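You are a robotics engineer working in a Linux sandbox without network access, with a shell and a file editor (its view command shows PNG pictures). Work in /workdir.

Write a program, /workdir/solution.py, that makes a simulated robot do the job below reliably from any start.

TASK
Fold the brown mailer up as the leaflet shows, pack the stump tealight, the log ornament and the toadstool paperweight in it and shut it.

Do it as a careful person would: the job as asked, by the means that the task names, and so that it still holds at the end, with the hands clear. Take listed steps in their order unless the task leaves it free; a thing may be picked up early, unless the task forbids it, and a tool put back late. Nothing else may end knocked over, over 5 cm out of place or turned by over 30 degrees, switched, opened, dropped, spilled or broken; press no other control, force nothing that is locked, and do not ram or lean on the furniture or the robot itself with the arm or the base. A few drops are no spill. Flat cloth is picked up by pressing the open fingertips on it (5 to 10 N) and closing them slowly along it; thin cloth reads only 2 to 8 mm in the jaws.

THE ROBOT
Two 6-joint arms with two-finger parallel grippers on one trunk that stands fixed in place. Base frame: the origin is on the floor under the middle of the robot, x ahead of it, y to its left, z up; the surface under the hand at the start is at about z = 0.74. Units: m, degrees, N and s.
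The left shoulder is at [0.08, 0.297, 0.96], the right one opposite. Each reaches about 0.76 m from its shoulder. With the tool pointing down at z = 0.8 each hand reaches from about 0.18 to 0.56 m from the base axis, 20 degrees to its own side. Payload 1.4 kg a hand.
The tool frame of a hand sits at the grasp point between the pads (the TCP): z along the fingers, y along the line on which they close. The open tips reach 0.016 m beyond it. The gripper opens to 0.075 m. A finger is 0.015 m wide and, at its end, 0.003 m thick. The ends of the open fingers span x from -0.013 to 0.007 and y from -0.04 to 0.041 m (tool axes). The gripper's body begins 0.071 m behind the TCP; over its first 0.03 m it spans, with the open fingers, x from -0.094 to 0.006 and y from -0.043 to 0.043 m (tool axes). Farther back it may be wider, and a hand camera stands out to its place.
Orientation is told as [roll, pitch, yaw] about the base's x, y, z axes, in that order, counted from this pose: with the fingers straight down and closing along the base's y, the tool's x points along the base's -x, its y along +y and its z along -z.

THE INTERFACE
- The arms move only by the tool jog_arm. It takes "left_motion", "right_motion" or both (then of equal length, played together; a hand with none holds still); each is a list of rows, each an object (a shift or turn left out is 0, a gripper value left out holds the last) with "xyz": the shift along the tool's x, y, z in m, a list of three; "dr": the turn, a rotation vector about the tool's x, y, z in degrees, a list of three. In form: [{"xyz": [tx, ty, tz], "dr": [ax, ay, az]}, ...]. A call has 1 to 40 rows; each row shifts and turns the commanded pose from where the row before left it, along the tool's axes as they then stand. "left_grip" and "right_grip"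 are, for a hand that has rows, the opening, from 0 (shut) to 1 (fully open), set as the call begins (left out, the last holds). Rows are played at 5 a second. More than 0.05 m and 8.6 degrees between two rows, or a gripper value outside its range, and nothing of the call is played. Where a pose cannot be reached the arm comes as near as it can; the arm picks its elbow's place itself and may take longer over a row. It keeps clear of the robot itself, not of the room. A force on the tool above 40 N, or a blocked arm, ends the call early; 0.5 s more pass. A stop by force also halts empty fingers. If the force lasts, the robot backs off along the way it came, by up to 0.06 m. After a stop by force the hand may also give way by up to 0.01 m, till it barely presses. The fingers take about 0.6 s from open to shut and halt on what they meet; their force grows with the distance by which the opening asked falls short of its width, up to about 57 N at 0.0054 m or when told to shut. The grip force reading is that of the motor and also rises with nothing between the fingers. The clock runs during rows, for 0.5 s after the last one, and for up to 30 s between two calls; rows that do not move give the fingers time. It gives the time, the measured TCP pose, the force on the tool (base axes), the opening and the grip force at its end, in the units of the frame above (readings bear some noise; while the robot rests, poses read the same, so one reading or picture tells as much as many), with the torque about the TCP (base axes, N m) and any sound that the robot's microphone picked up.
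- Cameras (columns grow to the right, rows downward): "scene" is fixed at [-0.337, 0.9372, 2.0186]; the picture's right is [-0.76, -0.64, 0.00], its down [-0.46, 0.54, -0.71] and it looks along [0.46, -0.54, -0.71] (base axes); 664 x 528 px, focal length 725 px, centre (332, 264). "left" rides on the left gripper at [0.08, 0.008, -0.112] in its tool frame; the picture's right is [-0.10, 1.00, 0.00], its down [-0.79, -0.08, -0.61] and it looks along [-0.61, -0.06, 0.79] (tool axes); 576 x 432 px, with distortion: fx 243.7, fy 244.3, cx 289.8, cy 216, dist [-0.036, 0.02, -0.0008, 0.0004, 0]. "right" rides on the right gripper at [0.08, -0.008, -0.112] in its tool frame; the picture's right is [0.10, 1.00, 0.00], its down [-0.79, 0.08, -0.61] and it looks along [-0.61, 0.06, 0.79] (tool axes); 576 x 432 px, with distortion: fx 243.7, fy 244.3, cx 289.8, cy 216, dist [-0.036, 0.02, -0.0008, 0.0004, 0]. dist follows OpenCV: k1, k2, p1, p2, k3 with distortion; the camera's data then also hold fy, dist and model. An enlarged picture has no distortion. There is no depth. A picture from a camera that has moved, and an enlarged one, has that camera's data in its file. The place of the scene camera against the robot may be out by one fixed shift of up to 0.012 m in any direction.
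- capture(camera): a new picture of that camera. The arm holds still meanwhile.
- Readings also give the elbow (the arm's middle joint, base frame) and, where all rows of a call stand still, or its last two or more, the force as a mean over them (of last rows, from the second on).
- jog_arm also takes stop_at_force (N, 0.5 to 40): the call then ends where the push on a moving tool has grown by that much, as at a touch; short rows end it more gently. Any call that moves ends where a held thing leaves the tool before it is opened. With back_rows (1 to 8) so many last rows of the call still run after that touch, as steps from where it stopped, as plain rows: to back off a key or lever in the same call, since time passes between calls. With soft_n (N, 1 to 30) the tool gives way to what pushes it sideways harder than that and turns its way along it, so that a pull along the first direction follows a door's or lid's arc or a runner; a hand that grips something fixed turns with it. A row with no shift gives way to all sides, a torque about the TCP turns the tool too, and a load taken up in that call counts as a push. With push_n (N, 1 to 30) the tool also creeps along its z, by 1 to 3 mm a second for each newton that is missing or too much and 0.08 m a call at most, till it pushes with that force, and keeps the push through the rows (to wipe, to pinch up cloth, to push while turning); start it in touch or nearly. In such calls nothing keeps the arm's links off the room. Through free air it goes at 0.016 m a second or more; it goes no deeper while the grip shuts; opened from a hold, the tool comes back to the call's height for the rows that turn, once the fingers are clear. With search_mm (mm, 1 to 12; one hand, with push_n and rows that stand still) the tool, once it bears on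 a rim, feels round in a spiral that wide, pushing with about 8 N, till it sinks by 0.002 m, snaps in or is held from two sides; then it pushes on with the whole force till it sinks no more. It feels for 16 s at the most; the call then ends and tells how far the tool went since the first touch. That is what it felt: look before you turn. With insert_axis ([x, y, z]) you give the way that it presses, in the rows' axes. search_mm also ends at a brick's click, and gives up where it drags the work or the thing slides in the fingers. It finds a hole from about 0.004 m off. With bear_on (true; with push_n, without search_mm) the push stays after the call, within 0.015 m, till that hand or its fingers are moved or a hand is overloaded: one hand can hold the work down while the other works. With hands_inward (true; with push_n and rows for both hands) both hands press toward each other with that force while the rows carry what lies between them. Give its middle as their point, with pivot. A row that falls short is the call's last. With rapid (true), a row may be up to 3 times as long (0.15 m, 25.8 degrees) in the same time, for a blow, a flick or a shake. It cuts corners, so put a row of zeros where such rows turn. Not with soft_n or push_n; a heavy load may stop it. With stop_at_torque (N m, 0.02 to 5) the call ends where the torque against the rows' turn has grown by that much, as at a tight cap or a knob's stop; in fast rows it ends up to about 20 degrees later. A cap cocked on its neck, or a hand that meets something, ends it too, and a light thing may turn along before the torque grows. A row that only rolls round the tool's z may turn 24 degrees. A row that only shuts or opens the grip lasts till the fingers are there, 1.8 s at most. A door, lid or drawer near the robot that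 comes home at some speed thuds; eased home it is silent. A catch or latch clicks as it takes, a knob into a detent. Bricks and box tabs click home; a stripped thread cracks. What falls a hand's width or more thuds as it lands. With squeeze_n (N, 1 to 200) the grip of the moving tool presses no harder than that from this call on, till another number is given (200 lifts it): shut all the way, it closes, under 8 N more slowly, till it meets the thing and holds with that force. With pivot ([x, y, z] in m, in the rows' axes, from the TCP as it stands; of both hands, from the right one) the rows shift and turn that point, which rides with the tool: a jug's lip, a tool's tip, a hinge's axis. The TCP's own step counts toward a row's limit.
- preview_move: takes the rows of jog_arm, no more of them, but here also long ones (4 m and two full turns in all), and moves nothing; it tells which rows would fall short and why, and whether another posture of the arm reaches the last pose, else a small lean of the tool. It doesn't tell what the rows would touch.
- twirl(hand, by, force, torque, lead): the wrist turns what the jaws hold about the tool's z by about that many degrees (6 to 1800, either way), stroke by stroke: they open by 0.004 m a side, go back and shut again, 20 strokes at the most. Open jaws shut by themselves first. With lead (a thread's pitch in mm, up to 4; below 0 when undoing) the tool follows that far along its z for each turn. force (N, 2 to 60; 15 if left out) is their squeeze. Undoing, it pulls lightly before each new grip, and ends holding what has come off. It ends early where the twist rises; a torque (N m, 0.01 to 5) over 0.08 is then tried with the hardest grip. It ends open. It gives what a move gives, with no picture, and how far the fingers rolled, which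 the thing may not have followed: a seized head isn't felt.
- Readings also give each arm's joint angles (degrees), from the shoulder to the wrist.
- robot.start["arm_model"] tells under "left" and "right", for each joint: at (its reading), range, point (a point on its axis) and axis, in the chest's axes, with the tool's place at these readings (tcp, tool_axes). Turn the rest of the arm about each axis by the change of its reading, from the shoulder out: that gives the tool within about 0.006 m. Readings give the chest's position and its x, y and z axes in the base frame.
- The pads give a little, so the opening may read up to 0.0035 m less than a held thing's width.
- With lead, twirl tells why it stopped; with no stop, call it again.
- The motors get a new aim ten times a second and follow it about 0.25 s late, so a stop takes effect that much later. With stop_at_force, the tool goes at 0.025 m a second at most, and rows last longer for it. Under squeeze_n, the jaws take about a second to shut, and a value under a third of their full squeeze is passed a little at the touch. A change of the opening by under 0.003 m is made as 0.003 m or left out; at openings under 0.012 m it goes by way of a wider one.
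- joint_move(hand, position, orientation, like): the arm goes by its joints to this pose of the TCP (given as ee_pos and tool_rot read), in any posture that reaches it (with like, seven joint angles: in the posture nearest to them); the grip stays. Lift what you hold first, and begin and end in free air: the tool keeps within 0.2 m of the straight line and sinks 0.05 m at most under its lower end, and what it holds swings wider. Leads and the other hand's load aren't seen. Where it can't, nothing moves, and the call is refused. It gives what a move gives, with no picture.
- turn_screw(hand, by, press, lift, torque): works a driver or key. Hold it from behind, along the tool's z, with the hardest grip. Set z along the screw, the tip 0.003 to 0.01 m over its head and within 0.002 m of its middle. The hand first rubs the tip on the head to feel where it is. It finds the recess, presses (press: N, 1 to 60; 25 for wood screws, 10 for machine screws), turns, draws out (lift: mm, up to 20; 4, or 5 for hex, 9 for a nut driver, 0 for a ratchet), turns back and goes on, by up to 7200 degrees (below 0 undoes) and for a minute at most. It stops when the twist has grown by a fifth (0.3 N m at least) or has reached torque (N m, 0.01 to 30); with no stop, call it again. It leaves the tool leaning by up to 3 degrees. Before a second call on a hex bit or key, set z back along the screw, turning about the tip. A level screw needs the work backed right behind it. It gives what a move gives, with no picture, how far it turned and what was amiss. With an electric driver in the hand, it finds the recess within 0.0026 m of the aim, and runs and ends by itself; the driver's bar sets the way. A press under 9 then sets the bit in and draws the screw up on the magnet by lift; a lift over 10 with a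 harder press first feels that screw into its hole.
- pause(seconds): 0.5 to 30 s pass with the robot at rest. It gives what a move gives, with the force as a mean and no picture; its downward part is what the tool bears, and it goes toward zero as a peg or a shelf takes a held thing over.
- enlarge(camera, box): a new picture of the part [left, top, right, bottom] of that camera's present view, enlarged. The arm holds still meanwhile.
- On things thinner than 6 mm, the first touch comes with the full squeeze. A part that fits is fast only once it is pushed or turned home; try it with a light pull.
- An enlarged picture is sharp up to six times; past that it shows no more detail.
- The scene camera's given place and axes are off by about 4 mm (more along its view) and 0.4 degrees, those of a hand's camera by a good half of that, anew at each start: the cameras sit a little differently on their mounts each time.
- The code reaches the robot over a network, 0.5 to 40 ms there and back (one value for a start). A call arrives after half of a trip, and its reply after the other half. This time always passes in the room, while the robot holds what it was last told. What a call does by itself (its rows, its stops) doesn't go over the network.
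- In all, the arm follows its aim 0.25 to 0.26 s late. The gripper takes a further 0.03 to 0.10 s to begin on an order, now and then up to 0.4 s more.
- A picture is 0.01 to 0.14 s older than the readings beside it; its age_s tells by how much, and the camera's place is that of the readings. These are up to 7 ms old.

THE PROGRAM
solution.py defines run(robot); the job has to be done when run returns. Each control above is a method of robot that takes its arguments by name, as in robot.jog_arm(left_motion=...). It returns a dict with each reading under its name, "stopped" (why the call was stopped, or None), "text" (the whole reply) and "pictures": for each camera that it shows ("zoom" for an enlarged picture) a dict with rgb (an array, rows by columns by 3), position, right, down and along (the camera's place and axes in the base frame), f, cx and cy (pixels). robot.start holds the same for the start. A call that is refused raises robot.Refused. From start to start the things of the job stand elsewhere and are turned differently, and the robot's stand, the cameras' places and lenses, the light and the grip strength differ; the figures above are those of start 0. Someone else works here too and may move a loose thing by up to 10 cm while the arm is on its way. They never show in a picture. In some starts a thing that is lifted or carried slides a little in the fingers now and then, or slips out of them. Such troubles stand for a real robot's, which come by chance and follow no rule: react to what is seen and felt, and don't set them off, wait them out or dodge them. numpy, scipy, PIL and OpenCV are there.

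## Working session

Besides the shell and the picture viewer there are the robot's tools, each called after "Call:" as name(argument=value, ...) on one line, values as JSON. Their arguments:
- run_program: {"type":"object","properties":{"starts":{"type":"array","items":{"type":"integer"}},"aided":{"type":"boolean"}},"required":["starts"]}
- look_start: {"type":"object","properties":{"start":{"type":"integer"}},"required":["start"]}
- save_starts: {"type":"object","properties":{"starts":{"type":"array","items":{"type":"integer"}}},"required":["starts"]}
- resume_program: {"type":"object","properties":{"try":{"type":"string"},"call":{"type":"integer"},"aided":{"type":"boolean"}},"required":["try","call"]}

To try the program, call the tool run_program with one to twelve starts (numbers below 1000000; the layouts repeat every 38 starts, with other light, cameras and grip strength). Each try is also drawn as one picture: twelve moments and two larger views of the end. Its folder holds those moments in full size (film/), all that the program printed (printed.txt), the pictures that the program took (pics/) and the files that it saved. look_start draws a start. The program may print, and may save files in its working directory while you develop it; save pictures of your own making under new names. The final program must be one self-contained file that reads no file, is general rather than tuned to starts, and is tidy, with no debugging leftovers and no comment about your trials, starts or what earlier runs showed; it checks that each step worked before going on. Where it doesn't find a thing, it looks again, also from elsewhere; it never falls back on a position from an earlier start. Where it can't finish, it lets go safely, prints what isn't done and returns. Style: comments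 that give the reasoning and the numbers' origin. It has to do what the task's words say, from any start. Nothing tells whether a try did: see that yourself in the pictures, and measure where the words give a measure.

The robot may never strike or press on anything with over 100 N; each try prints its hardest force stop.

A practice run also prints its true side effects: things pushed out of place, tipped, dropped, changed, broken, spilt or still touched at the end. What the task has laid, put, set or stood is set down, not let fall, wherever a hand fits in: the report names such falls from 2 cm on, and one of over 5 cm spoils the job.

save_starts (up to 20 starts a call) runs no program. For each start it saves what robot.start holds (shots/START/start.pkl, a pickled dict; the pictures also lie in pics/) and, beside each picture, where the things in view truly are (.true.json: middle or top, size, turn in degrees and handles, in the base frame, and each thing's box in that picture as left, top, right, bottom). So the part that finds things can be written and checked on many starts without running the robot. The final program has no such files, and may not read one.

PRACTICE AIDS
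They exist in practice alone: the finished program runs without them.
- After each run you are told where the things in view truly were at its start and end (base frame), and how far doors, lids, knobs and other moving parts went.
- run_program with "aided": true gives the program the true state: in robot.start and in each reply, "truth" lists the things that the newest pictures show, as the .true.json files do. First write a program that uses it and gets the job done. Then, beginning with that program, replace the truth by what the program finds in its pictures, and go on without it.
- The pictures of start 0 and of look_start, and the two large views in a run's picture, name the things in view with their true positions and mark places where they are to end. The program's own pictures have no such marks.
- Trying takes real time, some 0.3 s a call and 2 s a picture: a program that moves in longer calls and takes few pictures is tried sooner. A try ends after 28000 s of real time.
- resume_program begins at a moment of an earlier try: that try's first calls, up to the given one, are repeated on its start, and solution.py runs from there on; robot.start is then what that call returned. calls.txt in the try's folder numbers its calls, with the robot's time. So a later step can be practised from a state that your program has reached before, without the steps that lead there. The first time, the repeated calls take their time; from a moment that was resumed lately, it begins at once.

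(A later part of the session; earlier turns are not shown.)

```bash
cd /workdir && cat dev/y0.py
```

```text
TCP = np.zeros(3); L, R = HANDS
def truth(s, name, r=None):
    for t in (r or s.robot.start)['truth']:
        if t['name'].startswith(name): return np.array(t['centre']) * 1000, t['yaw']
def shift_item(s, h, p, q, yaw=0):
    A = attitude(yaw); P = lambda xy, z: (np.array([*xy[:2], TABLE + z]) - A @ TIP, A)
    s.move({h: [P(p, 90), P(p, 35)]}, grip={h: 75}); s.move({h: [P(p, 4)]}, step=10)
    s.move({}, grip={h: 0}, rest=5, squeeze_n=15); log('item width', s.opening(h))
    s.move({h: [P(p, 14), P(q, 14)]}); s.move({h: [P(q, 3)]}, step=5); s.move({}, grip={h: 75}, rest=2); s.move({h: [P(q, 90)]})
def polar(s, h, crease, a, r, roll, tip=TIP, axial=0, normal=0, off=0, lean=0):
    return s.at(h, s.lane, crease + r * cos(a) + off * sin(a), 1.5 + r * sin(a) - off * cos(a), 0, lean, roll, tip, (0, -axial * cos(a) - normal * sin(a), normal * cos(a) - axial * sin(a)))
def engage(s, h, E, push, roll=20):
    s.move({h: [s.pad(h, E + 20, 50, roll), s.pad(h, E + 7, 12, roll)]}, grip={h: 25})
    s.move({h: [s.pad(h, E + 7, 1, roll, (0, -2))]}, step=5)
    s.move({h: [s.pad(h, E, 1, roll, (-p, -d)) for p, d in ((3, 4), (6, 4), (push, 3), (push, 1))]}, step=8)
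def moment(s, h): log('      M', s.reply[h + '_moment'])
def tilt_base(s):
    s.lane = -28
    s.anchor(R, 72, ahead=-28, load=22, push=5)
    engage(s, L, 112, 10)
    s.move({L: [polar(s, L, -54, a, 165, 20, PAD, 10, min(1.5, a / 6)) for a in (1, 4, 10, 20, 32, 45, 56)]}, step=45)
    s.move({L: [polar(s, L, -54, a, 165, 20, PAD, f) for a, f in ((45, 5), (35, 3), (27, 0))] + [polar(s, L, -54, 27, 190, 30, PAD)]}, step=20)
def crease_front(s, a):
    s.move({L: [polar(s, L, -54, a, 205, 62, TCP)]}, grip={L: 40}); s.look(L)
    s.move({L: [polar(s, L, -54, a, 153, 62, TCP)]}, step=20)
    s.move({}, grip={L: 0}, rest=5, squeeze_n=30); s.say('pinched', [L])
    s.unanchor(R, 72, ahead=-28)
    s.move({L: [s.at(L, s.lane, 54 + 45 * cos(w), 1.5 + 45 * sin(w), 0, 0, 90 - w, TCP, (0, 0, -4)) for w in (30, 40, 52)]}, step=10)
    s.move({L: [polar(s, L, 54, 28, 45, 62, TCP)]}, step=10)
    s.move({}, grip={L: 25}, rest=2)
    s.move({L: [polar(s, L, 54, 28, 95, 62, TCP)]})
def hold(s, h, out, roll, load=22, push=0, high=70):
    s.move({h: [s.at(h, s.lane, out, high, 0, 0, roll), s.at(h, s.lane, out, 18, 0, 0, roll)]}, grip={h: 0})
    s.move({h: [s.at(h, s.lane, out, 3, 0, 0, roll), s.at(h, s.lane, out, 5, 0, 0, roll, force=(0, -push, -load))]}, step=7, swing=3)
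def know(s, **angles):
    for k, v in angles.items(): s.belief.reset(s.belief.index(k.replace('_', ' ')), v, 6)
def end(h): return '+' if h == R else '-'
def back_wall(s):
    s.lane = 0
    s.move({L: [s.at(L, 0, 120, 90, 0, 0, 45)]})
    hold(s, L, 32, 54, push=1)
    s.move({R: [s.at(R, 0, 150, 150, 45, 15, 20), s.at(R, 0, 310, 110, 0, 0, 45), s.at(R, 0, 295, 25, 0, 0, 45), s.at(R, 0, 250, 12, 0, 0, 45)]}, grip={R: 0})
    s.move({R: [polar(s, R, 54, a, r, 45, off=3, normal=150 / r) for a, r in ((15, 195), (30, 195), (45, 195), (60, 195), (75, 190), (85, 150), (90, 100), (92, 45))]}, step=25)
    s.move({R: [polar(s, R, 54, a, 42, 45, off=3, normal=4.5) for a in (105, 125)]}, step=12)
    for a, f in ((140, 7), (150, 10), (160, 13), (168, 15)): s.move({R: [polar(s, R, 54, a, 46, 35, off=3, normal=f)]}, step=10)
    s.shot(0, 0, 80, 220)
    s.move({R: [polar(s, R, 54, a, 45, 45, off=3) for a in (145, 125, 105, 85, 70)] + [s.at(R, 0, 140, 60, 0, 0, 45)]}, step=15); know(s, back=78)
    s.move({L: [s.at(L, 0, 30, 12, 0, 0, 50), s.at(L, 0, 100, 60, 0, 0, 48), s.at(L, -30, 150, 60, 0, 0, 48)]})
def front_wall(s):
    s.move({R: [s.at(R, 0, 170, 245, 0, 25, 35), s.at(R, 30, -10, 245, 0, 35, 20), s.at(R, 30, -15, 170, 0, 25, 0), s.at(R, 30, 10, 60, 0, 20, 0), s.at(R, 30, 20, 18, 0, 20, 0)]})
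    s.move({R: [s.at(R, 30, 20, 3, 0, 20, 0), s.at(R, 30, 20, 5, 0, 20, 0, force=(0, -1, -22))]}, step=7, swing=3)
    s.lane = -30
    s.move({L: [s.at(L, s.lane, 125, 10, 0, 0, 48), s.at(L, s.lane, 99, 7, 0, 0, 48)]}, step=20)
    s.move({L: [polar(s, L, 54, a, r, 55, off=3, normal=4.5) for a, r in ((15, 42), (30, 44), (45, 48), (60, 52), (75, 54), (90, 54), (110, 52), (125, 50))]}, step=12)
    for a, f in ((140, 7), (150, 10), (160, 13), (168, 15)): s.move({L: [polar(s, L, 54, a, 48, 45, off=3, normal=f)]}, step=10)
    s.shot(0, 0, 30, 220)
    s.move({L: [polar(s, L, 54, a, 45, 45, off=3) for a in (145, 125, 105, 85, 70)] + [s.at(L, 0, 140, 80, 0, 0, 40), s.at(L, 0, 300, 170, 0, 10, 30)]}, step=15); know(s, front=78)
    s.move({R: [s.at(R, 30, 18, 20, 0, 20, 0), s.at(R, 30, -20, 80, 0, 20, 0)]})
def quarter(s, target):
    b = s.belief; start = b.x[b.at['mailer']].copy()
    s.move({R: [s.at(R, 30, -62, 80, 0, 15, 0)]}, grip={R: 40})
    s.move({R: [s.at(R, 30, -60, 30, 0, 15, 0), s.at(R, 30, -54, 30, 0, 15, 0)]}, step=15)
    s.move({}, grip={R: 0}, rest=5, squeeze_n=30); s.say('pinched', [R])
    M, o = b.frame(); p, Q = s.goal[R]; p, Q = M.T @ (p - o), M.T @ Q
    def held(x, y, yaw, z=0): return rz(yaw) @ p + (x, y, TABLE + z), rz(yaw) @ Q
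    s.move({R: [held(*k, 6) for k in s.route(start, target)] + [held(*target)]}, step=25, swing=6)
    s.move({}, grip={R: 30}, rest=2); b.reset(b.at['mailer'], target, [8, 8, 3])
    s.move({R: [lifted(s.goal[R], 70)]})
def survey(s):
    s.move({h: [s.at(h, -40, 200, 150, 50, 10, 0)] for h in HANDS})
    s.observe(s.look('scene', s.scene_box(s.place((0, 20, 60)), 230)))
    for h in HANDS: s.observe(s.look(h))
def ear(s, h, sign):
    name = 'back' if sign > 0 else 'front'; wall = s.belief.angles()[name]; e0 = s.belief.angles()[name + ' ear' + end(h)]
    def pose(e, f=0, r=40, dz=0, lean=0, gap=6):
        att = [np.interp(e, (0, 45, 90, 130, 165), k) for k in (((0, 0, 0, 0, 0), (5, 5, 25, 40, 45), (45, 50, 45, 38, 33)) if sign > 0 else ((0, 0, -25, -30, -35), (5, 5, 0, -10, -15), (45, 50, 48, 45, 42)))]
        w = min(90, wall + np.interp(e, (0, 20, 70, 110), (0, 12, 8, 0)))
        def world(out, up, inward): return np.array([sign * (up * cos(w) - inward * sin(w)), out, up * sin(w) + inward * cos(w)])
        push = world(-sin(e), 0, cos(e))
        return s.at(h, *((sign * 54, 89.8, 1.5 + dz) + world(r * cos(e), 17, r * sin(e)) - gap * push), *np.add(att, (0, lean, 0)), force=f * push)
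    g = 20 if sign > 0 else 38
    s.move({h: [pose(e0, 0, 75, 70, 20 * (sign > 0), g), pose(e0, 0, 60, 25, 0, g), pose(e0, 0, 42, 10, 0, g)]}, grip={h: 0})
    for es in ((e0, 5, 20, 40, 60, 80), (100, 120, 140, 155, 165)):
        s.move({h: [pose(e, 2.5) for e in es]}, step=12)
    s.move({h: [pose(e) for e in (140, 110, 80, 60)] + [pose(60, 0, 60, 60, 10, 25)]}, step=15)
    know(s, **{('back ear' if sign > 0 else 'front ear') + end(h): 88})
def planar(s, h):
    p, R = s.pose(h); return p, np.degrees(np.arctan2(R[1, 1], R[0, 1]))
def clamp(s, h, load=18):
    b = s.belief; a = -54 - 40 * cos(b.angles()['front'])
    P = lambda z, a=-54, out=45: s.at(h, a, out, z, 90, 35, 0)
    s.move({h: [s.at(h, a, 150, 125, 70, 25, 0), P(95, a, 60)]}, grip={h: 40}); s.move({h: [P(27, a), P(27)]}, step=25)
    s.move({}, grip={h: 0}, rest=5, squeeze_n=45); know(s, front=90)
    s.grip_pose = s.goal[h]; s.holder = h
    brace(s, 0, load)
def brace(s, push, load=18):
    h = s.holder; W, _ = s.bench()
    s.move({h: [pressing(h, s.grip_pose, TIP, W @ (0, -SIDE[h] * push, -load))]}, step=15, swing=4)
def unclamp(s):
    h = s.holder; brace(s, 0, 0)
    s.move({}, grip={h: 30}, rest=2); know(s, front=85)
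    s.move({h: [s.at(h, -54, 60, 95, 90, 35, 0), s.at(h, -50, 170, 140, 70, 20, 0)]})
def ears(s, h):
    ear(s, h, 1); ear(s, h, -1)
def on_flap(s, h, o, t, roll, tip=TIP, f=0, gap=3, r=40):
    d = lambda a: np.array([cos(a), sin(a)]); psi = o + t
    out, z = (93.3, 1.5) + 59 * d(o) + 6.7 * d(o + .6 * t) + r * d(psi) - gap * d(psi + 90)
    return s.at(h, 0, out, z, 0, min(30, o / 2.5), roll, tip, (0, *(f * d(psi + 90))))
def raise_side(s, h, pushes=(9, 12, 12, 15)):
    s.lane = 0
    for push in pushes:
        s.move({h: [s.at(h, 0, 225, 110, 0, 0, 20)]})
        engage(s, h, 216.5, push)
        s.move({h: [s.pad(h, 154 + 61 * cos(a), 1.5 + 60 * sin(a), 20, (-f * push / 9, 0)) for a, f in ((2, 9), (8, 9), (20, 9), (35, 8), (48, 6), (60, 5), (70, 4))]}, step=20)
        s.move({h: [s.pad(h, 195, 50, 20), s.pad(h, 225, 55, 20), s.pad(h, 250, 85, 30)]}, step=20)
        if need(s, 18, 'top' + end(h), 'inner' + end(h)): break
    else: raise Failed
    s.move({h: [s.at(h, 0, 245, 20, 0, 0, 50), s.at(h, 0, 200, 10, 0, 0, 50)]}, grip={h: 0}, step=20)
    s.move({h: [on_flap(s, h, o, t, 50, f=1.2) for o, t in ((0, 25), (15, 35), (30, 38), (45, 38), (60, 38), (75, 38), (92, 38))]}, step=20)
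    s.move({h: [on_flap(s, h, o, 25, 50) for o in (80, 60, 45, 35)] + [s.at(h, 0, 220, 70, 0, 15, 55), s.at(h, -20, 225, 140, 0, 15, 30)]}, step=25)
    know(s, **{'outer' + end(h): 44, 'top' + end(h): 15, 'inner' + end(h): 12})
def upright(s, h):
    P = lambda a, out, z=108: s.at(h, a, out, z, 0, 20, 45)
    s.move({h: [P(20, 190, 135), P(130, 175, 115), P(130, 105)]}, grip={h: 0})
    s.move({h: [P(46, 105)]}, step=15)
    s.move({h: [P(85, 105), P(85, 175, 125), P(20, 190, 135)]}, step=25); know(s, back=84)
def crease_top(s, h, o0=40, t0=30):
    s.move({h: [s.at(h, 0, 225, 115, 0, 15, 50), on_flap(s, h, o0, t0, 55, gap=25, r=22), on_flap(s, h, o0, t0, 55, gap=6, r=18)]}, grip={h: 0})
    s.move({h: [on_flap(s, h, o, t, 55, f=f, r=18) for o, t, f in ((55, t0 + 3, 1), (72, t0 + 6, 2), (90, t0 + 12, 3))]}, step=15)
    P = lambda out, z, i, d: s.at(h, 0, out, z, 0, 30, 55, force=(0, -i, -d))
    for k in ((77, 76, 4, 4), (73, 68, 5, 9), (70, 60, 4, 15), (70, 57, 3, 22)): s.move({h: [P(*k)]}, step=15)
    s.move({h: [P(72, 68, 0, 0), P(100, 85, 0, 0), P(160, 85, 0, 0), s.at(h, 0, 215, 100, 0, 15, 55)]}, step=25)
def roll_side(s, h, o0=44, t0=70):
    K = np.array([0, -29, 17.5])
    s.move({h: [s.at(h, 0, 225, 110, 0, 15, 55), on_flap(s, h, o0, t0, 50, K, 0, 30)]}, grip={h: 58})
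    s.move({h: [on_flap(s, h, o, t, roll, K, f) for o, t, roll, f in ((o0, t0, 50, 0), (70, t0 + 5, 42, 1), (90, t0 + 12, 28, 2), (90, 100, 10, 3), (90, 115, 0, 3), (90, 130, 0, 3), (90, 145, 0, 3))]}, step=12)
    P = lambda z, o=0, d=0: s.at(h, 0, 95, z, 0, 30, -10, force=(0, o, -d))
    s.move({h: [P(18, 0, 2)]}, grip={h: 40}, rest=1)
    s.move({}, grip={h: 0}, rest=10, squeeze_n=20)
    brace(s, 4, 24)
    s.move({h: [P(16, 8, 3)]}, step=12)
    K = np.array([0, -13, 17.5]); Q = lambda z, o=0, d=0: s.at(h, 0, 85, z, 0, 30, -10, K, (0, o, -d))
    s.move({h: [Q(15, 8, 4)]}, grip={h: 26}, step=3, rest=2)
    for k in ((14, 10, 7), (13, 11, 10), (12, 11, 13)): s.move({h: [Q(*k)]}, step=10)
    s.move({h: [Q(14)]}, step=20); brace(s, 0, 18)
    s.move({h: [s.at(h, 0, 90, 18, 0, 30)]}, grip={h: 35})
    s.move({h: [s.at(h, -4, 91, 85, 0, 30)]}); s.move({}, grip={h: 0}, rest=2)
    s.move({h: [s.at(h, -4, 89, 64, 0, 30)]}, step=10); s.move({h: [s.at(h, -4, 89, 64, 0, 30, force=(0, 0, -20))]}, step=12)
    s.move({h: [s.at(h, -4, 89, 68, 0, 30), s.at(h, -15, 95, 100, 0, 30), s.at(h, -40, 190, 140, 30, 20, 10)]}, step=25)
    know(s, **{k + end(h): 90 for k in ('outer', 'top', 'inner', 'front ear', 'back ear')}, back=87)
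def need(s, least, *names):
    if not isinstance(s, Lab): return True
    s.shot(120 * (1 if names[0][-1] == '+' else -1), 0, 30, 60); t = true_angles(s.robot.last); log('   need', least, {k: t.get(k) for k in names}, short(t))
    return sum(t.get(k, least / len(names)) for k in names) >= least
def inside(s, h, load=22, push=0):
    P = lambda z, f=None: s.at(h, -8, 40, z, 0, 30, 12, force=f)
    s.move({h: [s.at(h, -15, 150, 150, 5, 25, 12), P(110), P(18)]}, grip={h: 0}); s.move({h: [P(4), P(6, (0, -push, -load))]}, step=12, swing=3)
def outside(s, h):
    s.move({h: [s.at(h, -8, 40, 10, 0, 30, 12)]}, step=20)
    s.move({h: [s.at(h, -12, 42, 100, 0, 30, 12), s.at(h, -25, 170, 135, 0, 25, 15)]})
def hinge(s):
    b = s.belief.angles()['back']; return 54 + 59 * cos(b), 1.5 + 59 * sin(b)
def wing(s, h):
    a0 = hinge(s)[0] + 1; N = np.array([0, -30.5, 16])
    P = lambda w, gap=3, r=36: s.at(h, a0 - r * sin(w) + gap * cos(w), 82.2 + r * cos(w) + gap * sin(w), 102, 90, 68, 0, N)
    s.move({h: [s.at(h, 20, 210, 125, 80, 50, 0), P(0, 22, 90), P(0, 22)]}, grip={h: 58})
    for w in (15, 45, 75, 105, 128): s.steer(h, P(w), N, (-3 * cos(w), -3 * sin(w), 0), 5, step=14)
    C = lambda out: s.at(h, a0 - 2, out, 102, 90, 68, 0)
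    s.relax(h); s.move({h: [C(52)]}, step=10)
    s.move({}, grip={h: 0}, rest=9, squeeze_n=15); log('   wing pinch', s.opening(h))
    s.move({}, grip={h: 58}, rest=2)
    s.move({h: [C(75), C(150), s.at(h, -20, 200, 135, 70, 35, 0)]}, step=20)
    know(s, **{'wing' + end(h): 92})
def d2(a): return np.array([-sin(a), cos(a)])
def on_tuck(s, l, t, r, gap=1.5):
    return np.array(hinge(s)) + 105 * d2(l) + r * d2(l + t) + gap * d2(l + t - 90)
def shut(s, h, r=29):
    g = OTHER[h]
    def P(l, t, roll, tip=TIP, gap=0, r=r, f=None):
        a, z = on_tuck(s, l, t, r, gap); return s.at(h, a, 8, z, 90, 50, -roll, tip, f)
    s.move({h: [s.at(h, 30, 190, 205, 85, 50, 0), s.at(h, hinge(s)[0], 110, 200, 90, 50, 0), P(0, 0, 0)], g: [s.at(g, 20, 190, 150, 20, 10, 35)]}, grip={h: 40, g: 0})
    s.move({}, grip={h: 0}, rest=5, squeeze_n=25); log('   tuck pinch', s.opening(h))
    s.move({h: [P(0, t, t, f=(1, 0, -7)) for t in (0, 20, 40, 58, 72)]}, step=15)
    U = np.array([0, 18.5, 16])
    def force(l, t, helped=0):
        n = 190 / r; T = (1 - helped) * (200 * min(1, l / 15) - n * (r + 105 * cos(t))) / (105 * sin(t))
        f = n * d2(l + t + 90) + T * d2(l + t); return f[0], 0, f[1]
    s.move({h: [P(0, 72, 68, U, 2, f=(1, 0, -4))]}, grip={h: 35}, step=10, rest=1)
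    for l, t in ((4, 88), (14, 100), (26, 106), (36, 108)): s.steer(h, P(l, t, 62, U, 2), U, force(l, t), 3, step=12)
    s.mark('half'); s.shot(0, 0, 80, 120)
    K = np.array([4, 0, 16])
    def A(l, f=0, gap=2, sa=28):
        a, z = np.array(hinge(s)) + sa * d2(l) + gap * d2(l - 90); n = f * d2(l + 90)
        return s.at(g, a, 5, z, 0, 0, 48, K, (n[0], 0, n[1]))
    s.move({g: [s.at(g, 65, 130, 130, 0, 0, 48), A(36, 0, 25), A(36, 0, 4)]}, step=25)
    for l, t, f in ((40, 114, 6), (50, 118, 9), (60, 118, 10), (67, 114, 10), (72, 110, 10)):
        s.steer(h, P(l, t, 62, U, 2), U, force(l, t, 1), 3, others={g: [A(l, f)]}, step=12)
    s.mark('entered')
    s.relax(h); s.move({h: [P(72, 108, 62, U, 25, r - 8)], g: [A(76, 10)]}, step=12)
    s.move({h: [s.at(h, -100, 90, 110, 80, 45, -35)], g: [A(90, 14)]}, step=25); know(s, lid=90, tuck=90)
    s.move({h: [s.at(h, -35, 60, 110, 45, 25, 0), s.at(h, -35, 20, 75, 45, 25, 0)]}, grip={h: 0})
    for f in (3, 12): s.move({h: [s.at(h, -35, 20, 62, 45, 25, 0, force=(0, 0, -f))]}, step=12)
    s.move({g: [A(90, 0, 4), A(90, 0, 40), s.at(g, 0, 200, 150, 30, 10, 20)]})
    s.move({h: [s.at(h, -35, 20, 66, 45, 25, 0)]}, step=8, rest=3)
    s.move({h: [s.at(h, -35, 40, 110, 45, 25, 0), s.at(h, -40, 200, 150, 50, 10, 0)]}, rest=10)
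```

```bash
cd /workdir && cat src/a_geom.py src/b_belief.py
```

```text
import cv2
import numpy as np
from scipy.ndimage import gaussian_filter1d, map_coordinates

# Lengths are in mm and angles in degrees everywhere but at the robot's interface.

# ------------------------------------------------------------------ rotations

UP = np.array([0., 0., 1.])
DOWNWARD = np.diag([-1., 1., -1.])      # the tool's axes at roll = pitch = yaw = 0


def turn(vector):
    """Rotation matrix of a rotation vector."""
    return cv2.Rodrigues(np.radians(np.asarray(vector, float)))[0]


def turn_vector(R):
    return np.degrees(cv2.Rodrigues(np.ascontiguousarray(R))[0][:, 0])


def rx(angle):
    return turn((angle, 0, 0))


def ry(angle):
    return turn((0, angle, 0))


def rz(angle):
    return turn((0, 0, angle))


def cos(angle):
    return np.cos(np.radians(angle))


def sin(angle):
    return np.sin(np.radians(angle))


def wrap(angle):
    return (angle + 180) % 360 - 180


def unit(v):
    return v / np.linalg.norm(v, axis=-1, keepdims=True)


def cross(a, b):
    """np.cross for single vectors, without its overhead."""
    return np.array([a[1] * b[2] - a[2] * b[1], a[2] * b[0] - a[0] * b[2], a[0] * b[1] - a[1] * b[0]])


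def attitude(yaw, lean=0, roll=0):
    """Tool axes. The fingers' fins point toward yaw and the camera sits opposite; lean
    swings the tips toward yaw, roll swings them toward yaw + 90."""
    return rz(yaw) @ rx(roll) @ ry(-lean) @ DOWNWARD


def blend(a, b, share):
    """The pose that lies this share of the way from a to b."""
    return a[0] + share * (b[0] - a[0]), a[1] @ turn(share * turn_vector(a[1].T @ b[1]))


# ------------------------------------------------------------------- the arms

HANDS = ('left', 'right')
SIDE = {'left': 1, 'right': -1}
# Link sizes and joint ranges are those of robot.start["arm_model"], the ranges less 2 degrees.
# The elbow is also kept bent: near full stretch it cannot follow its command.
WRIST = np.array([-44., 0., -166.3])    # where the last two axes meet, in the tool frame
UPPER_ARM, FOREARM, WRIST_LINK = 264., 252.3, 74.
JOINT_RANGE = np.array([[-145, 145], [-88, 118], [25, 175], [-88, 88], [-88, 88], [-118, 118]])


def joints(hand, p, R):
    """Angles, points and axes of the six joints for a tool pose; None if it is out of reach."""
    wrist = p + R @ WRIST
    foot = np.array([60., 300. * SIDE[hand], 960.])
    swing = np.arctan2(wrist[1] - foot[1], wrist[0] - foot[0])
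    out = np.array([np.cos(swing), np.sin(swing), 0.])
    across = np.array([-out[1], out[0], 0.])
    z = R[:, 2]
    link_pitch = np.arctan2(z @ out, z[2]) % (2 * np.pi)
    link = np.sin(link_pitch) * out + np.cos(link_pitch) * UP
    fifth = cross(link, across)
    shoulder, fourth = foot + 20 * out, wrist - WRIST_LINK * link
    span = fourth - shoulder
    length = np.linalg.norm(span)
    cosine = (UPPER_ARM ** 2 + length ** 2 - FOREARM ** 2) / (2 * UPPER_ARM * length)
    if abs(cosine) > 1:
        return None
    upper_pitch = np.arctan2(span @ out, span[2]) - np.arccos(cosine)
    elbow = shoulder + UPPER_ARM * (np.sin(upper_pitch) * out + np.cos(upper_pitch) * UP)
    fore = fourth - elbow
    fore_pitch = np.arctan2(fore @ out, fore[2]) % (2 * np.pi) + np.radians(13.76)   # the forearm's crank
    spin = np.arctan2(-R[:, 0] @ cross(z, fifth), -R[:, 0] @ fifth)
    angles = np.degrees([swing, upper_pitch, fore_pitch - upper_pitch, link_pitch - fore_pitch,
                         np.arcsin(np.clip(z @ across, -1, 1)), spin])
    return (angles, np.array([foot, shoulder, elbow, fourth, wrist, wrist]),
            np.array([UP, across, across, across, fifth, z]))


def joint_margin(hand, p, R):
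    """Degrees left to the nearest joint limit."""
    solution = joints(hand, p, R)
    if solution is None:
        return -99.
    return np.minimum(solution[0] - JOINT_RANGE[:, 0], JOINT_RANGE[:, 1] - solution[0]).min()


def block(x0, x1, y0, y1, z0, z1):
    return np.array([[x, y, z] for x in (x0, x1) for y in (y0, y1) for z in (z0, z1)], float)


def fingers(opening):
    """The fingers and their carrier as convex pieces in the tool frame."""
    def cut(side, z, x0, x1, thickness):
        return [[x, side * (opening / 2 + y), z] for x in (x0, x1) for y in (0, thickness)]
    pieces = [block(-94, 6, -43, 43, -92, -68)]
    for s in (1, -1):
        pieces.append(np.array(cut(s, 16, -7, 5, 2.5) + cut(s, -10, -28, 6, 7) + cut(s, -42, -58, 6, 19), float))
        pieces.append(np.array(cut(s, -42, -58, 6, 19) + cut(s, -58, -96, 6, 19) + cut(s, -68, -96, 6, 19), float))
    return pieces


# ----------------------------------------------------------------- the mailer

# The blank, measured on enlarged pictures of it lying flat. Its frame has the origin on the
# table under the middle of the base, u along the base's length and v toward the lid.
TABLE = 740.
CARD = 3.


def cut_blank():
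    """name: (parent panel, a point of the crease, its axis, outline), parents first."""
    def symmetric(half):
        return half + [(-u, v) for u, v in half][::-1]
    ear = [(89.8, 56.5), (137, 56.5), (141, 60.5), (141, 95.5), (116, 110.5), (89.8, 110.5)]
    wing = [(82.2, 116), (90, 116), (98, 119.5), (106, 125), (119, 139), (133, 160), (133, 194), (82.2, 211)]
    outer = [(93.3, -55.3), (152.3, -55.3), (152.3, 55.3), (93.3, 55.3)]
    top = [(152.3, -52), (159, -51.5), (159, 51.5), (152.3, 52)]
    inner = [(159, -51.5), (217.5, -48.8), (217.5, 48.8), (159, 51.5)]
    tuck = [(78, 218), (78, 249), (76.3, 257.4), (71.6, 264.6), (64.4, 269.3), (56, 271)]
    front = [(3.5, -103.5), (8, -107), (10, -113), (91.3, -113), (91.3, -54)]
    panels = {'base': (None, (0, 0), (0, 0), symmetric([(93.3, -54), (93.3, 54)])),
              'front': ('base', (0, -54), (-1, 0), symmetric(front)),
              'back': ('base', (0, 54), (1, 0), symmetric([(91.3, 54), (91.3, 113)])),
              'lid': ('back', (0, 113), (1, 0), symmetric([(82.5, 113), (82.5, 218)])),
              'tuck': ('lid', (0, 218), (1, 0), symmetric(tuck))}
    for end, s in (('+', 1), ('-', -1)):
        for name, parent, crease, outline, flip in (
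                ('front ear', 'front', 89.8, ear, -1), ('back ear', 'back', 89.8, ear, 1),
                ('wing', 'lid', 82.2, wing, 1), ('outer', 'base', 93.3, outer, 1),
                ('top', 'outer' + end, 152.3, top, 1), ('inner', 'top' + end, 159, inner, 1)):
            panels[name + end] = (parent, (s * crease, 0), (0, -s), [(s * u, flip * v) for u, v in outline][::s * flip])
    return {name: (parent, np.array([*point, 0.]), np.array([*axis, 0.]), np.array(outline, float))
            for name, (parent, point, axis, outline) in panels.items()}


PANELS = cut_blank()
CREASES = list(PANELS)[1:]
SLOTS = [np.array([(u - 2.2, v - 11), (u - 2.2, v + 11), (u + 2.2, v + 11), (u + 2.2, v - 11)])
         for u in (-87.3, 87.3) for v in (-28.5, 28.5)]


def fold(angles):
    """Per panel the (R, t) that carries a point of the flat blank's mid-plane into the mailer's frame."""
    placed = {'base': (np.eye(3), UP * CARD / 2)}
    for name in CREASES:
        parent, point, axis, _ = PANELS[name]
        (R, t), Q = placed[parent], turn(axis * angles.get(name, 0))
        placed[name] = R @ Q, R @ (point - Q @ point) + t
    return placed


def within(outline, points):
    a, b = outline[None], np.roll(outline, -1, 0)[None]
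    x, y = points[:, :1], points[:, 1:2]
    with np.errstate(divide='ignore', invalid='ignore'):
        left_of = x < a[..., 0] + (y - a[..., 1]) * (b[..., 0] - a[..., 0]) / (b[..., 1] - a[..., 1])
    return (((a[..., 1] > y) != (b[..., 1] > y)) & left_of).sum(1) % 2 == 1


def rim(outline, step=4.):
    """Points along an anticlockwise outline, and the outward normal at each."""
    points, normals = [], []
    for a, b in zip(outline, np.roll(outline, -1, 0)):
        count = max(1, round(np.linalg.norm(b - a) / step))
        points += [a + (b - a) * (i + .5) / count for i in range(count)]
        normals += [unit(b - a) @ [[0, -1], [1, 0]]] * count
    return np.array(points), np.array(normals)


def cut_edges():
    """Per panel, points on its cut edges with their outward normals."""
    edges = {}
    for name, (*_, outline) in PANELS.items():
        points, normals = rim(outline)
        cut = ~np.any([within(other[3], points + .6 * normals) for other in PANELS.values()], 0)
        if name.startswith('inner'):        # the tabs stand out of this edge
            cut &= ~((abs(points[:, 0]) > 217) & (abs(abs(points[:, 1]) - 29) < 12))
        parts = [(points[cut], normals[cut])] + [rim(slot) for slot in SLOTS if name == 'base']
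        edges[name] = tuple(np.pad(np.concatenate(part), ((0, 0), (0, 1))) for part in zip(*parts))
    return edges


EDGES = cut_edges()


# ------------------------------------------------- what is known of the errors

def tool_reading(reply, hand):
    roll, pitch, yaw = reply[hand + '_tool_rot']
    return np.array(reply[hand + '_ee_pos']) * 1000, rz(yaw) @ ry(pitch) @ rx(roll) @ DOWNWARD


def hinge_twist(point, axis):
    """(w, v) such that a point X moves by w x X + v for each degree about this axis."""
    return np.radians(np.r_[axis, cross(point, axis)])


class Belief:
    """A Gaussian over the arms' and cameras' errors, the mailer's place and its crease angles.

    The hands lie several degrees off their readings, mostly through offsets of the joints and
    flex under the arm's weight. Every picture of the mailer, whose shape is known, measures that."""

    def __init__(self):
        terms = [('scene', 0, [5, 5, 7, .5, .5, .5]),           # shift and turn, as the cameras are specified
                 ('jitter', 0, [1] * 6),                        # what is left over, anew for each picture
                 ('mailer', 0, [300, 300, 180]),
                 ('creases', 0, [.2] * len(CREASES))]
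        for hand in HANDS:
            terms += [(hand + ' offset', 0, [3] * 6),
                      (hand + ' flex', [0, .05, 0, .55, .75, 2], [.01, .1, .1, .3, .3, 1]),     # degrees per N m
                      (hand + ' foot', [0, 0, 0, 0, -.6, 0], [9, 7, 5, .4, .4, .01]),
                      (hand + ' mount', 0, [1.5, 1.5, 2.5, .2, .2, .2])]
        self.at, means, spreads = {}, [], []
        for name, mean, spread in terms:
            self.at[name] = slice(len(means), len(means) + len(spread))
            means += list(np.broadcast_to(mean, len(spread)))
            spreads += spread
        self.x, self.P = np.array(means, float), np.diag(np.square(spreads))

    def index(self, crease):
        return self.at['creases'].start + CREASES.index(crease)

    def reset(self, where, mean, spread):
        """Forget these terms and start them anew."""
        where = np.atleast_1d(np.arange(len(self.x))[where])
        self.P[where, :] = self.P[:, where] = 0
        self.x[where], self.P[where, where] = mean, np.square(spread)

    def loosen(self, where, spread):
        where = np.atleast_1d(np.arange(len(self.x))[where])
        self.P[where, where] += np.square(spread)

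    def angles(self, x=None):
        return dict(zip(CREASES, (self.x if x is None else x)[self.at['creases']]))

    def frame(self, x=None):
        """The mailer's (R, t) in the base frame."""
        cx, cy, yaw = (self.x if x is None else x)[self.at['mailer']]
        return rz(yaw), np.array([cx, cy, TABLE])

    def arm_error(self, hand, p, R, x):
        """The rigid motion (Q, t) from the read to the true hand, and its twists by the terms."""
        twists = np.zeros((len(x), 6))
        solution = joints(hand, p, R)
        if solution is None:
            return np.eye(3), np.zeros(3), twists
        _, points, axes = solution
        # The links' weights in N, where they act, and the last joint that carries each.
        weights = ((14.4, points[1:3].mean(0), 1), (9.6, points[2:4].mean(0), 2), (4.6, points[3:5].mean(0), 3),
                   (3.9, points[4], 4), (7.4, p + R @ [-40, 0, -100], 5))
        foot = x[self.at[hand + ' foot']]
        Q = turn(foot[3:])
        t = points[0] - Q @ points[0] + foot[:3]
        twists[self.at[hand + ' foot']] = np.r_[np.eye(6)[3:], [hinge_twist(points[0], a) for a in np.eye(3)]]
        for j, (offset, flex) in enumerate(zip(x[self.at[hand + ' offset']], x[self.at[hand + ' flex']])):
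            torque = sum(-w * cross(c - points[j], UP) @ axes[j] for w, c, last in weights if last >= j) / 1000
            twist = hinge_twist(Q @ points[j] + t, Q @ axes[j])
            twists[self.at[hand + ' offset'].start + j] = twist
            twists[self.at[hand + ' flex'].start + j] = twist * torque
            step = turn(axes[j] * (offset + flex * torque))
            Q, t = Q @ step, t + Q @ (points[j] - step @ points[j])
        return Q, t, twists

    def true_pose(self, hand, p, R):
        Q, t, _ = self.arm_error(hand, p, R, self.x)
        return Q @ p + t, Q @ R

    def read_pose(self, hand, p, R):
        """The reading at which the hand truly has this pose."""
        guess = p, R
        for _ in range(4):
            Q, t, _ = self.arm_error(hand, *guess, self.x)
            guess = Q.T @ (p - t), Q.T @ R
        return guess

    def camera(self, view, x):
        """The true place and axes of a view's camera, and their twists by the terms."""
        if view.name == 'scene':
            Q, t, twists = np.eye(3), np.zeros(3), np.zeros((len(x), 6))
        else:
            Q, t, twists = self.arm_error(view.name, *view.tool, x)
        c, R = Q @ view.position + t, Q @ view.axes
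        for term in ('scene' if view.name == 'scene' else view.name + ' mount', 'jitter'):
            error = x[self.at[term]]
            c, R = c + R @ error[:3], R @ turn(error[3:])
            twists[self.at[term]] = np.r_[np.c_[np.zeros((3, 3)), R.T], [hinge_twist(c, a) for a in R.T]]
        return c, R, twists

    def panels(self, x):
        """Per panel its (R, t) in the base frame and its twists by the terms."""
        M, origin = self.frame(x)
        twists = np.zeros((len(x), 6))
        twists[self.at['mailer']] = [*np.eye(6)[3:5], hinge_twist(origin, UP)]
        placed = {}
        for name, (R, t) in fold(self.angles(x)).items():
            R, t = M @ R, M @ t + origin
            parent, point, axis, _ = PANELS[name]
            if parent:
                twists = placed[parent][2].copy()
                twists[self.index(name)] = hinge_twist(R @ point + t, R @ axis)
            placed[name] = R, t, twists
        return placed
```

```bash
cd /workdir && cat src/c_vision.py src/d_motion.py
```

```text
# -------------------------------------------------------------------- pictures

class View:
    """One picture with its camera's data."""

    def __init__(self, name, picture, reply):
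        self.name, self.rgb = name, picture['rgb']
        self.height, self.width = self.rgb.shape[:2]
        self.focal = np.array([picture['f'], picture.get('fy', picture['f'])])
        self.centre = np.array([picture['cx'], picture['cy']])
        self.distortion = picture.get('dist', (0, 0, 0, 0))
        self.position = np.array(picture['position']) * 1000
        U, _, V = np.linalg.svd(np.stack([picture['right'], picture['down'], picture['along']], 1))
        self.axes = U @ V
        # Card is brown. Red less blue is linear in the light, so it places an edge without bias;
        # their ratio ignores shadows, so it tells regions apart.
        colour = self.rgb.astype(np.float32)
        self.warmth = colour[..., 0] - colour[..., 2]
        smooth = cv2.GaussianBlur(colour, (0, 0), 1.5) + 4
        self.hue = np.log(smooth[..., 0] / smooth[..., 2])
        self.hidden = np.zeros((self.height, self.width), np.uint8)
        if name != 'scene':
            self.tool = p, R = tool_reading(reply, name)
            for piece in fingers(reply[name + '_width'] * 1000):
                self.hide(piece @ R.T + p, self.position, self.axes, 4)

    def pixels(self, local):
        """Pixels of points given in the camera's axes."""
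        depth = np.maximum(local[..., 2], 10)
        x, y = local[..., 0] / depth, local[..., 1] / depth
        k1, k2, p1, p2 = self.distortion[:4]
        r2 = np.minimum(x * x + y * y, 4)
        gain = 1 + k1 * r2 + k2 * r2 * r2
        bent = [x * gain + 2 * p1 * x * y + p2 * (r2 + 2 * x * x), y * gain + p1 * (r2 + 2 * y * y) + 2 * p2 * x * y]
        return np.stack(bent, -1) * self.focal + self.centre

    def hide(self, piece, c, R, margin):
        """Mark the pixels that a convex piece covers, widened by a margin in mm."""
        local = (piece - c) @ R
        if local[:, 2].max() > 10:
            hull = cv2.convexHull(self.pixels(local).clip(-9000, 9000).astype(np.int32))
            cv2.fillConvexPoly(self.hidden, hull, 1)
            cv2.polylines(self.hidden, [hull], True, 1, 1 + int(2 * margin * self.focal[0] / max(local[:, 2].max(), 100)))

    def shows(self, uv):
        """Which pixels lie in the picture and are not covered by the robot."""
        inside = (uv > 3).all(-1) & (uv[..., 0] < self.width - 4) & (uv[..., 1] < self.height - 4)
        return inside & (self.lookup(self.hidden, uv) == 0)

    def lookup(self, image, uv):
        return image[(uv[..., 1] + .5).astype(int).clip(0, self.height - 1),
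                     (uv[..., 0] + .5).astype(int).clip(0, self.width - 1)]


def card_hits(placed, c, points, skip):
    """Along the rays from c through the points (at 1), the nearest hit on a panel other than skip."""
    nearest = np.full(len(points), np.inf)
    for name, (R, t, _) in placed.items():
        eye, rays = (c - t) @ R, (points - c) @ R
        with np.errstate(divide='ignore', invalid='ignore'):
            reach = -eye[2] / rays[:, 2]
        outline = PANELS[name][3]
        spot = eye[:2] + np.nan_to_num(reach, posinf=0, neginf=0)[:, None] * rays[:, :2]
        hit = (reach > 0) & (skip != name) & (spot > outline.min(0)).all(1) & (spot < outline.max(0)).all(1)
        hit[hit] = within(outline, spot[hit])
        nearest[hit] = np.minimum(nearest[hit], reach[hit])
    return nearest


class Outline:
    """The mailer's edges as a view should show them, given the terms x."""

    def __init__(self, belief, view, x):
        c, axes, camera_twists = belief.camera(view, x)
        placed = belief.panels(x)
        points, normals, tangents, names = [], [], [], []
        for name, (R, t, _) in placed.items():
            p, n = EDGES[name]
            facing = UP * np.sign((c - t) @ R[:, 2])        # take the rim of the face that is seen
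            points.append((p + facing * CARD / 2) @ R.T + t)
            normals.append(n @ R.T)
            tangents.append(np.cross(n, UP) @ R.T)
            names += [name] * len(p)
        points, normals, tangents = map(np.concatenate, (points, normals, tangents))
        names = np.array(names)
        local = (points - c) @ axes
        uv = view.pixels(local)
        seen = view.shows(uv) & (local[:, 2] > 20)
        behind = np.full(len(points), np.inf)
        behind[seen] = card_hits(placed, c, points[seen] + 1.5 * normals[seen], names[seen])
        gap = (behind - 1) * np.linalg.norm(local, axis=1)
        seen &= gap > -1
        points, normals, tangents, local = points[seen], normals[seen], tangents[seen], local[seen]
        self.uv, self.names = uv[seen], names[seen]
        self.on_card = np.isfinite(behind[seen])
        self.along = unit(view.pixels(local + tangents @ axes) - self.uv)
        self.out = self.along @ [[0, -1], [1, 0]]
        self.out *= np.sign(((view.pixels(local + normals @ axes) - self.uv) * self.out).sum(1))[:, None]
        # Where the dark cut face is turned to the camera, the picture darkens outward whatever lies behind.
        self.either_way = self.on_card & ((unit(c - points) * normals).sum(1) < .25)
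        # Pixels by which each point moves for a unit of each term.
        self.shift = np.zeros((len(points), 2, len(x)))
        for k in (0, 1):
            slope = np.stack([view.pixels(local + .5 * a)[:, k] - view.pixels(local - .5 * a)[:, k] for a in axes], 1)
            wrench = np.c_[np.cross(points, slope), slope]
            for name, (*_, twists) in placed.items():
                mine = self.names == name
                self.shift[mine, k] = wrench[mine] @ (twists - camera_twists).T
        self.slope = np.einsum('ik,ikn->in', self.out, self.shift)

    def spread(self, P):
        """How far the edges may lie from their expected place, in pixels."""
        return np.sqrt(((self.slope @ P) * self.slope).sum(1))

    def search(self, view, reach):
        """Offsets of the edges found across the outline within reach pixels, and their weights."""
        image = cv2.GaussianBlur(view.warmth, (0, 0), max(.7, reach / 10))
        steps = np.arange(-reach, reach + .1, .5)
        spots = self.uv[:, None] + self.out[:, None] * steps[None, :, None]
        profile = sum(map_coordinates(image, (spots + k * self.along[:, None]).T[::-1], order=1, mode='nearest').T
                      for k in (-1.5, 0, 1.5))
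        drop = -gaussian_filter1d(profile, 1.2, axis=1, order=1)
        drop[self.either_way] = abs(drop[self.either_way])
        rows = np.arange(len(drop))
        best = np.argmax(drop * np.exp(-.5 * (steps / reach) ** 2), 1).clip(1, len(steps) - 2)
        before, peak, after = (drop[rows, best + k] for k in (-1, 0, 1))
        offset = steps[best] + .5 * np.clip(.5 * (before - after) / np.minimum(before - 2 * peak + after, -1e-6), -1, 1)
        strong = max(np.percentile(peak, 70), 1e-3) * np.where(self.on_card, .4, .8)
        return offset, np.clip(peak / strong, 0, 1) ** 2


def lock_on(belief, view, x, rng):
    """Find the outline roughly: try guesses drawn from the belief and narrow down on the best."""
    P = belief.P
    for _ in range(8):
        outline = Outline(belief, view, x)
        free = np.flatnonzero(~outline.on_card)[::2]
        if len(free) < 15:
            break
        band = np.percentile(outline.spread(P), 70)
        if band < 2:
            break
        values, vectors = np.linalg.eigh(P)
        guesses = rng.standard_normal((1200, len(x))) @ (vectors * np.sqrt(values.clip(0))).T
        guesses[0] = 0
        uv = outline.uv[free] + (guesses @ outline.shift[free].reshape(-1, len(x)).T).reshape(len(guesses), -1, 2)
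        step = outline.out[free] * np.clip(band / 2, 3, 14)
        contrast = view.lookup(view.hue, uv - step) - view.lookup(view.hue, uv + step)
        score = (np.clip(contrast / .6, -1, 1) * view.shows(uv)).sum(1)
        best = guesses[np.argsort(-score)[:40]]
        # Keep only what moves the outline, so that unseen terms stay at their means.
        J = outline.slope[free]
        gain = np.linalg.solve(np.linalg.inv(belief.P) + J.T @ J / len(free) * 25, J.T @ J / len(free) * 25)
        x = belief.x + gain @ (x + best[:10].mean(0) - belief.x)
        P = .6 * np.cov(best.T) + .12 * P
    return x


def fit_outline(belief, view, x, reaches):
    """Iterated Kalman update on the outline's edges. Returns the terms, their covariance, the
    outline and for each of its points how well the picture bears it out (0 to 1)."""
    prior = np.linalg.inv(belief.P)
    for reach in reaches:
        outline = Outline(belief, view, x)
        if len(outline.uv) < 20:
            return None
        offset, strength = outline.search(view, reach)
        J, step = outline.slope, np.zeros(len(x))
        tolerance = max(.7, reach / 5)
        for _ in range(6):
            support = strength / (1 + ((offset - J @ step) / (1.5 * tolerance)) ** 2) ** 2
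            weight = support / (1.2 * tolerance) ** 2
            information = prior + J.T @ (J * weight[:, None])
            step = np.linalg.solve(information, J.T @ (weight * offset) + prior @ (belief.x - x))
        x = x + step
    return x, np.linalg.inv(information), outline, support


def table_map(belief, view, image, grid, z=TABLE):
    """An image as it falls on a level plane, sampled at the grid's (x, y), and where it is seen."""
    c, R, _ = belief.camera(view, belief.x)
    local = (np.dstack([grid, np.full(grid.shape[:2], z)]) - c) @ R
    uv = view.pixels(local).astype(np.float32)
    return cv2.remap(image, uv[..., 0], uv[..., 1], cv2.INTER_LINEAR), view.shows(uv) & (local[..., 2] > 20)


def find_blank(belief, view):
    """The flat blank's (x, y, yaw) and the share of its outline that the view bears out."""
    cell, half = 4., 72
    grid = np.stack(np.meshgrid(np.arange(-100, 960, cell), np.arange(-640, 680, cell), indexing='ij'), -1)
    hue, seen = table_map(belief, view, view.hue, grid, TABLE + CARD)
    points, normals = (np.concatenate([edges[k] for edges in EDGES.values()])[:, :2] for k in (0, 1))
    free = ~np.any([within(panel[3], points + 8 * normals) for panel in PANELS.values()], 0)
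    points, normals = points[free][::2], normals[free][::2]
    # Contrast across the outline for 24 directions, so that trying a place is a sum of shifted maps.
    contrast = []
    for direction in range(0, 360, 15):
        dx, dy = round(2 * cos(direction)), round(2 * sin(direction))
        inner, outer = (np.roll(hue, (s * dx, s * dy), (0, 1)) for s in (1, -1))
        contrast.append(np.clip((inner - outer) / .6, -1, 1) * seen)
    rows, columns = hue.shape[0] - 2 * half, hue.shape[1] - 2 * half
    best = (-1, None)
    for yaw in range(-180, 180, 3):
        R = rz(yaw)[:2, :2]
        corners = np.round(points @ R.T / cell).astype(int) + half
        turned = normals @ R.T
        directions = np.round(np.degrees(np.arctan2(turned[:, 1], turned[:, 0])) / 15).astype(int) % 24
        score = sum(contrast[d][i:i + rows, j:j + columns] for (i, j), d in zip(corners.clip(0, 2 * half), directions))
        i, j = np.unravel_index(score.argmax(), score.shape)
        best = max(best, (score[i, j] / len(points), (*grid[i + half, j + half], yaw)))
    return best[1], best[0]


# ---------------------------------------------------------------------- motion

class Failed(Exception):
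    """A step that could not be done."""


# Degrees by which each joint gives way to 1 N m, servo and structure together.
GIVE = np.array([.7, .75, .7, 4.3, 4.5, 5.5])
# Points of the hand in the tool frame. The tips touch a surface about 2 mm before their nominal 16.
TIP = np.array([0., 0., 18.])


def pressing(hand, pose, point, force):
    """The command under which the soft arm stands at pose while this point of the tool exerts force."""
    p, R = pose
    solution = joints(hand, p, R)
    if solution is None:
        return pose
    contact = p + R @ point
    for give, pivot, axis in list(zip(GIVE, *solution[1:]))[::-1]:
        Q = turn(axis * give * (axis @ cross(contact - pivot, force)) / 1000)
        p, R = pivot + Q @ (p - pivot), Q @ R
    return p, R


class Rig:
    """The robot, commanded in true poses."""

    def __init__(self, robot):
        self.robot, self.reply = robot, robot.start
        self.belief = Belief()
        self.scene0 = robot.start.get('pictures', {}).get('scene')
        self.rng = np.random.default_rng(0)
        self.command = {hand: tool_reading(self.reply, hand) for hand in HANDS}    # the robot keeps this between calls
        self.goal = {hand: self.pose(hand) for hand in HANDS}
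        self.trim = {hand: np.zeros(3) for hand in HANDS}

    def pose(self, hand):
        return self.belief.true_pose(hand, *tool_reading(self.reply, hand))

    def force(self, hand):
        return np.array(self.reply.get(hand + '_mean force', self.reply[hand + '_contact_force']))

    def opening(self, hand):
        return self.reply[hand + '_width'] * 1000

    def move(self, paths, step=40, swing=8, grip=None, rest=0, **options):
        """Take the hands through their lists of poses, in step with each other. step and swing are the
        mm and degrees of a row, which lasts 0.2 s; grip gives openings in mm. False if it was stopped."""
        grip = grip or {}
        hands = [hand for hand in HANDS if hand in paths or hand in grip]
        dense = {hand: [self.goal[hand]] for hand in hands}
        for k in range(max([len(path) for path in paths.values()], default=0)):
            legs = {hand: (dense[hand][-1], paths[hand][k] if k < len(paths.get(hand, ())) else dense[hand][-1])
                    for hand in hands}
            count = max(max(np.linalg.norm(b[0] - a[0]) / step, np.linalg.norm(turn_vector(a[1].T @ b[1])) / swing)
                        for a, b in legs.values())
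            count = max(1, int(np.ceil(count - .01)))
            for hand, (a, b) in legs.items():
                dense[hand] += [blend(a, b, (i + 1) / count) for i in range(count)]
        rows = {}
        for hand in hands:
            rows[hand] = self.rows(hand, dense[hand], hand in paths) + [{'xyz': [0, 0, 0]}] * rest
            rows[hand] = rows[hand] or [{'xyz': [0, 0, 0]}]
        for first in range(0, len(rows[hands[0]]), 40):
            call = {hand + '_motion': rows[hand][first:first + 40] for hand in hands}
            call.update({hand + '_grip': width / 75 for hand, width in grip.items()})
            self.reply = self.robot.jog_arm(**call, **options)
            if self.reply['stopped'] or 'out of reach' in self.reply['text']:
                for hand in hands:
                    self.resync(hand)
                return False
        return True

    def rows(self, hand, poses, moving):
        """Rows through the poses after the first. What the belief has changed since the last call,
        and with it the reading that belongs to the first pose, is spread over them."""
        if not moving:
            return [{'xyz': [0, 0, 0]}] * (len(poses) - 1)
        readings = [self.belief.read_pose(hand, p + self.trim[hand], R) for p, R in poses]
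        p, R = self.command[hand]
        shift, twist = p - readings[0][0], turn_vector(R @ readings[0][1].T)
        rows = []
        for k, (q, Q) in enumerate(readings[1:], 1):
            left = max(0, 1 - k / min(len(poses) - 1, 6))
            q, Q = q + left * shift, turn(left * twist) @ Q
            move, spin = R.T @ (q - p), turn_vector(R.T @ Q)
            # A row may not exceed 50 mm or 8.6 degrees; what is cut off goes into the next.
            move, spin = move * min(1, 49 / (np.linalg.norm(move) + 1e-9)), spin * min(1, 8.55 / (np.linalg.norm(spin) + 1e-9))
            rows.append({'xyz': (move / 1000).tolist(), 'dr': spin.tolist()})
            p, R = p + R @ move, R @ turn(spin)
        self.command[hand], self.goal[hand] = (p, R), poses[-1]
        return rows

    def resync(self, hand):
        """After a stop, or a row that fell short, the robot's commanded pose is where the hand stands."""
        self.command[hand], self.goal[hand] = tool_reading(self.reply, hand), self.pose(hand)
        self.trim[hand] = np.zeros(3)

    def steer(self, hand, pose, tip, force, tolerance=3., reach=30., tries=2, others=None, **options):
        """Bring a point of the tool to its place in pose while it exerts about this force. Friction in
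        the joints and the creases leaves it up to 25 mm behind; it then aims that much farther, up to
        reach. Returns by how much it still misses."""
        (W, _), mirror = self.bench(), np.array([1, SIDE[hand], 1])
        tip, command = mirror * tip, pressing(hand, pose, mirror * tip, W @ (mirror * force))
        paths = {hand: [command], **(others or {})}
        for attempt in range(tries + 1):
            self.move(paths, **options)
            p, R = self.pose(hand)
            miss = pose[0] + pose[1] @ tip - p - R @ tip
            if np.linalg.norm(miss) < tolerance or attempt == tries:
                return np.linalg.norm(miss)
            self.trim[hand] = (self.trim[hand] + miss).clip(-reach, reach)
            paths, options = {hand: [command]}, {}

    def relax(self, *hands):
        """Drop what steer has added, over the first rows of the next move."""
        for hand in hands:
            self.trim[hand] = np.zeros(3)

    def look(self, camera, box=None):
        if box is None:
            picture = self.robot.capture(camera=camera)['pictures'][camera]
        else:
            picture = self.robot.enlarge(camera=camera, box=box)['pictures']['zoom']
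        return View(camera, picture, self.reply)

    def scene_box(self, centre, radius):
        """The part of the scene picture that holds a ball around centre."""
        view = View('scene', self.scene0, self.reply)
        c, R, _ = self.belief.camera(view, self.belief.x)
        local = (centre - c) @ R
        half = np.minimum(view.focal[0] * radius / local[2] * np.array([view.width / view.height, 1]), view.centre)
        middle = np.clip(view.pixels(local), half, 2 * view.centre - half)
        return [int(k) for k in (*(middle - half), *(middle + half))]

    def observe(self, view, jitter=1., need=.45):
        """Update the belief from a view, if that bears out enough of the outline. Returns that share."""
        belief = self.belief
        belief.reset(belief.at['jitter'], 0, jitter * np.array([.3, .3, .3, .07, .07, .07]) * (.2 if view.name == 'scene' else 1))
        x = lock_on(belief, view, belief.x.copy(), self.rng)
        fit = fit_outline(belief, view, x, (10, 7, 5, 4, 3, 3))
        if fit is None:
            return 0
        x, P, outline, support = fit
        share = np.mean(support > .2)
        self.last_fit = outline, support, belief.x.copy(), x
        if share >= need:
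            belief.x, belief.P = x, P
        return share

    def place(self, point, R=None):
        """A point, or a pose, of the mailer's frame in the base frame."""
        M, origin = self.belief.frame()
        point = M @ np.asarray(point, float) + origin
        return point if R is None else (point, M @ R)

    def bench(self):
        """The mailer's frame, turned by quarters to lie nearest to the base frame."""
        M, origin = self.belief.frame()
        return M @ rz(-90 * round(self.belief.x[self.belief.at['mailer']][2] / 90)), origin

    def at(self, hand, ahead, out, z, yaw=0, lean=0, roll=0, tip=TIP, force=None):
        """A pose at the mailer, told alike for both hands: ahead is away from the robot and out toward
        the hand's own side. yaw turns the fins inward, roll swings the tips inward. tip is the point of
        the tool that goes to the place, its y outward; force (ahead, out, up) is what it exerts there."""
        W, origin = self.bench()
        mirror = np.array([1, SIDE[hand], 1])
        R = W @ attitude(-SIDE[hand] * yaw, lean, -SIDE[hand] * roll)
        pose = origin + W @ (mirror * (ahead, out, z)) - R @ (mirror * tip), R
        return pose if force is None else pressing(hand, pose, mirror * tip, W @ (mirror * force))

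    def spot(self, hand, tip=TIP):
        """Where a point of the tool is, as (ahead, out, z)."""
        (W, origin), (p, R) = self.bench(), self.pose(hand)
        mirror = np.array([1, SIDE[hand], 1])
        return mirror * (W.T @ (p + R @ (mirror * tip) - origin))
```

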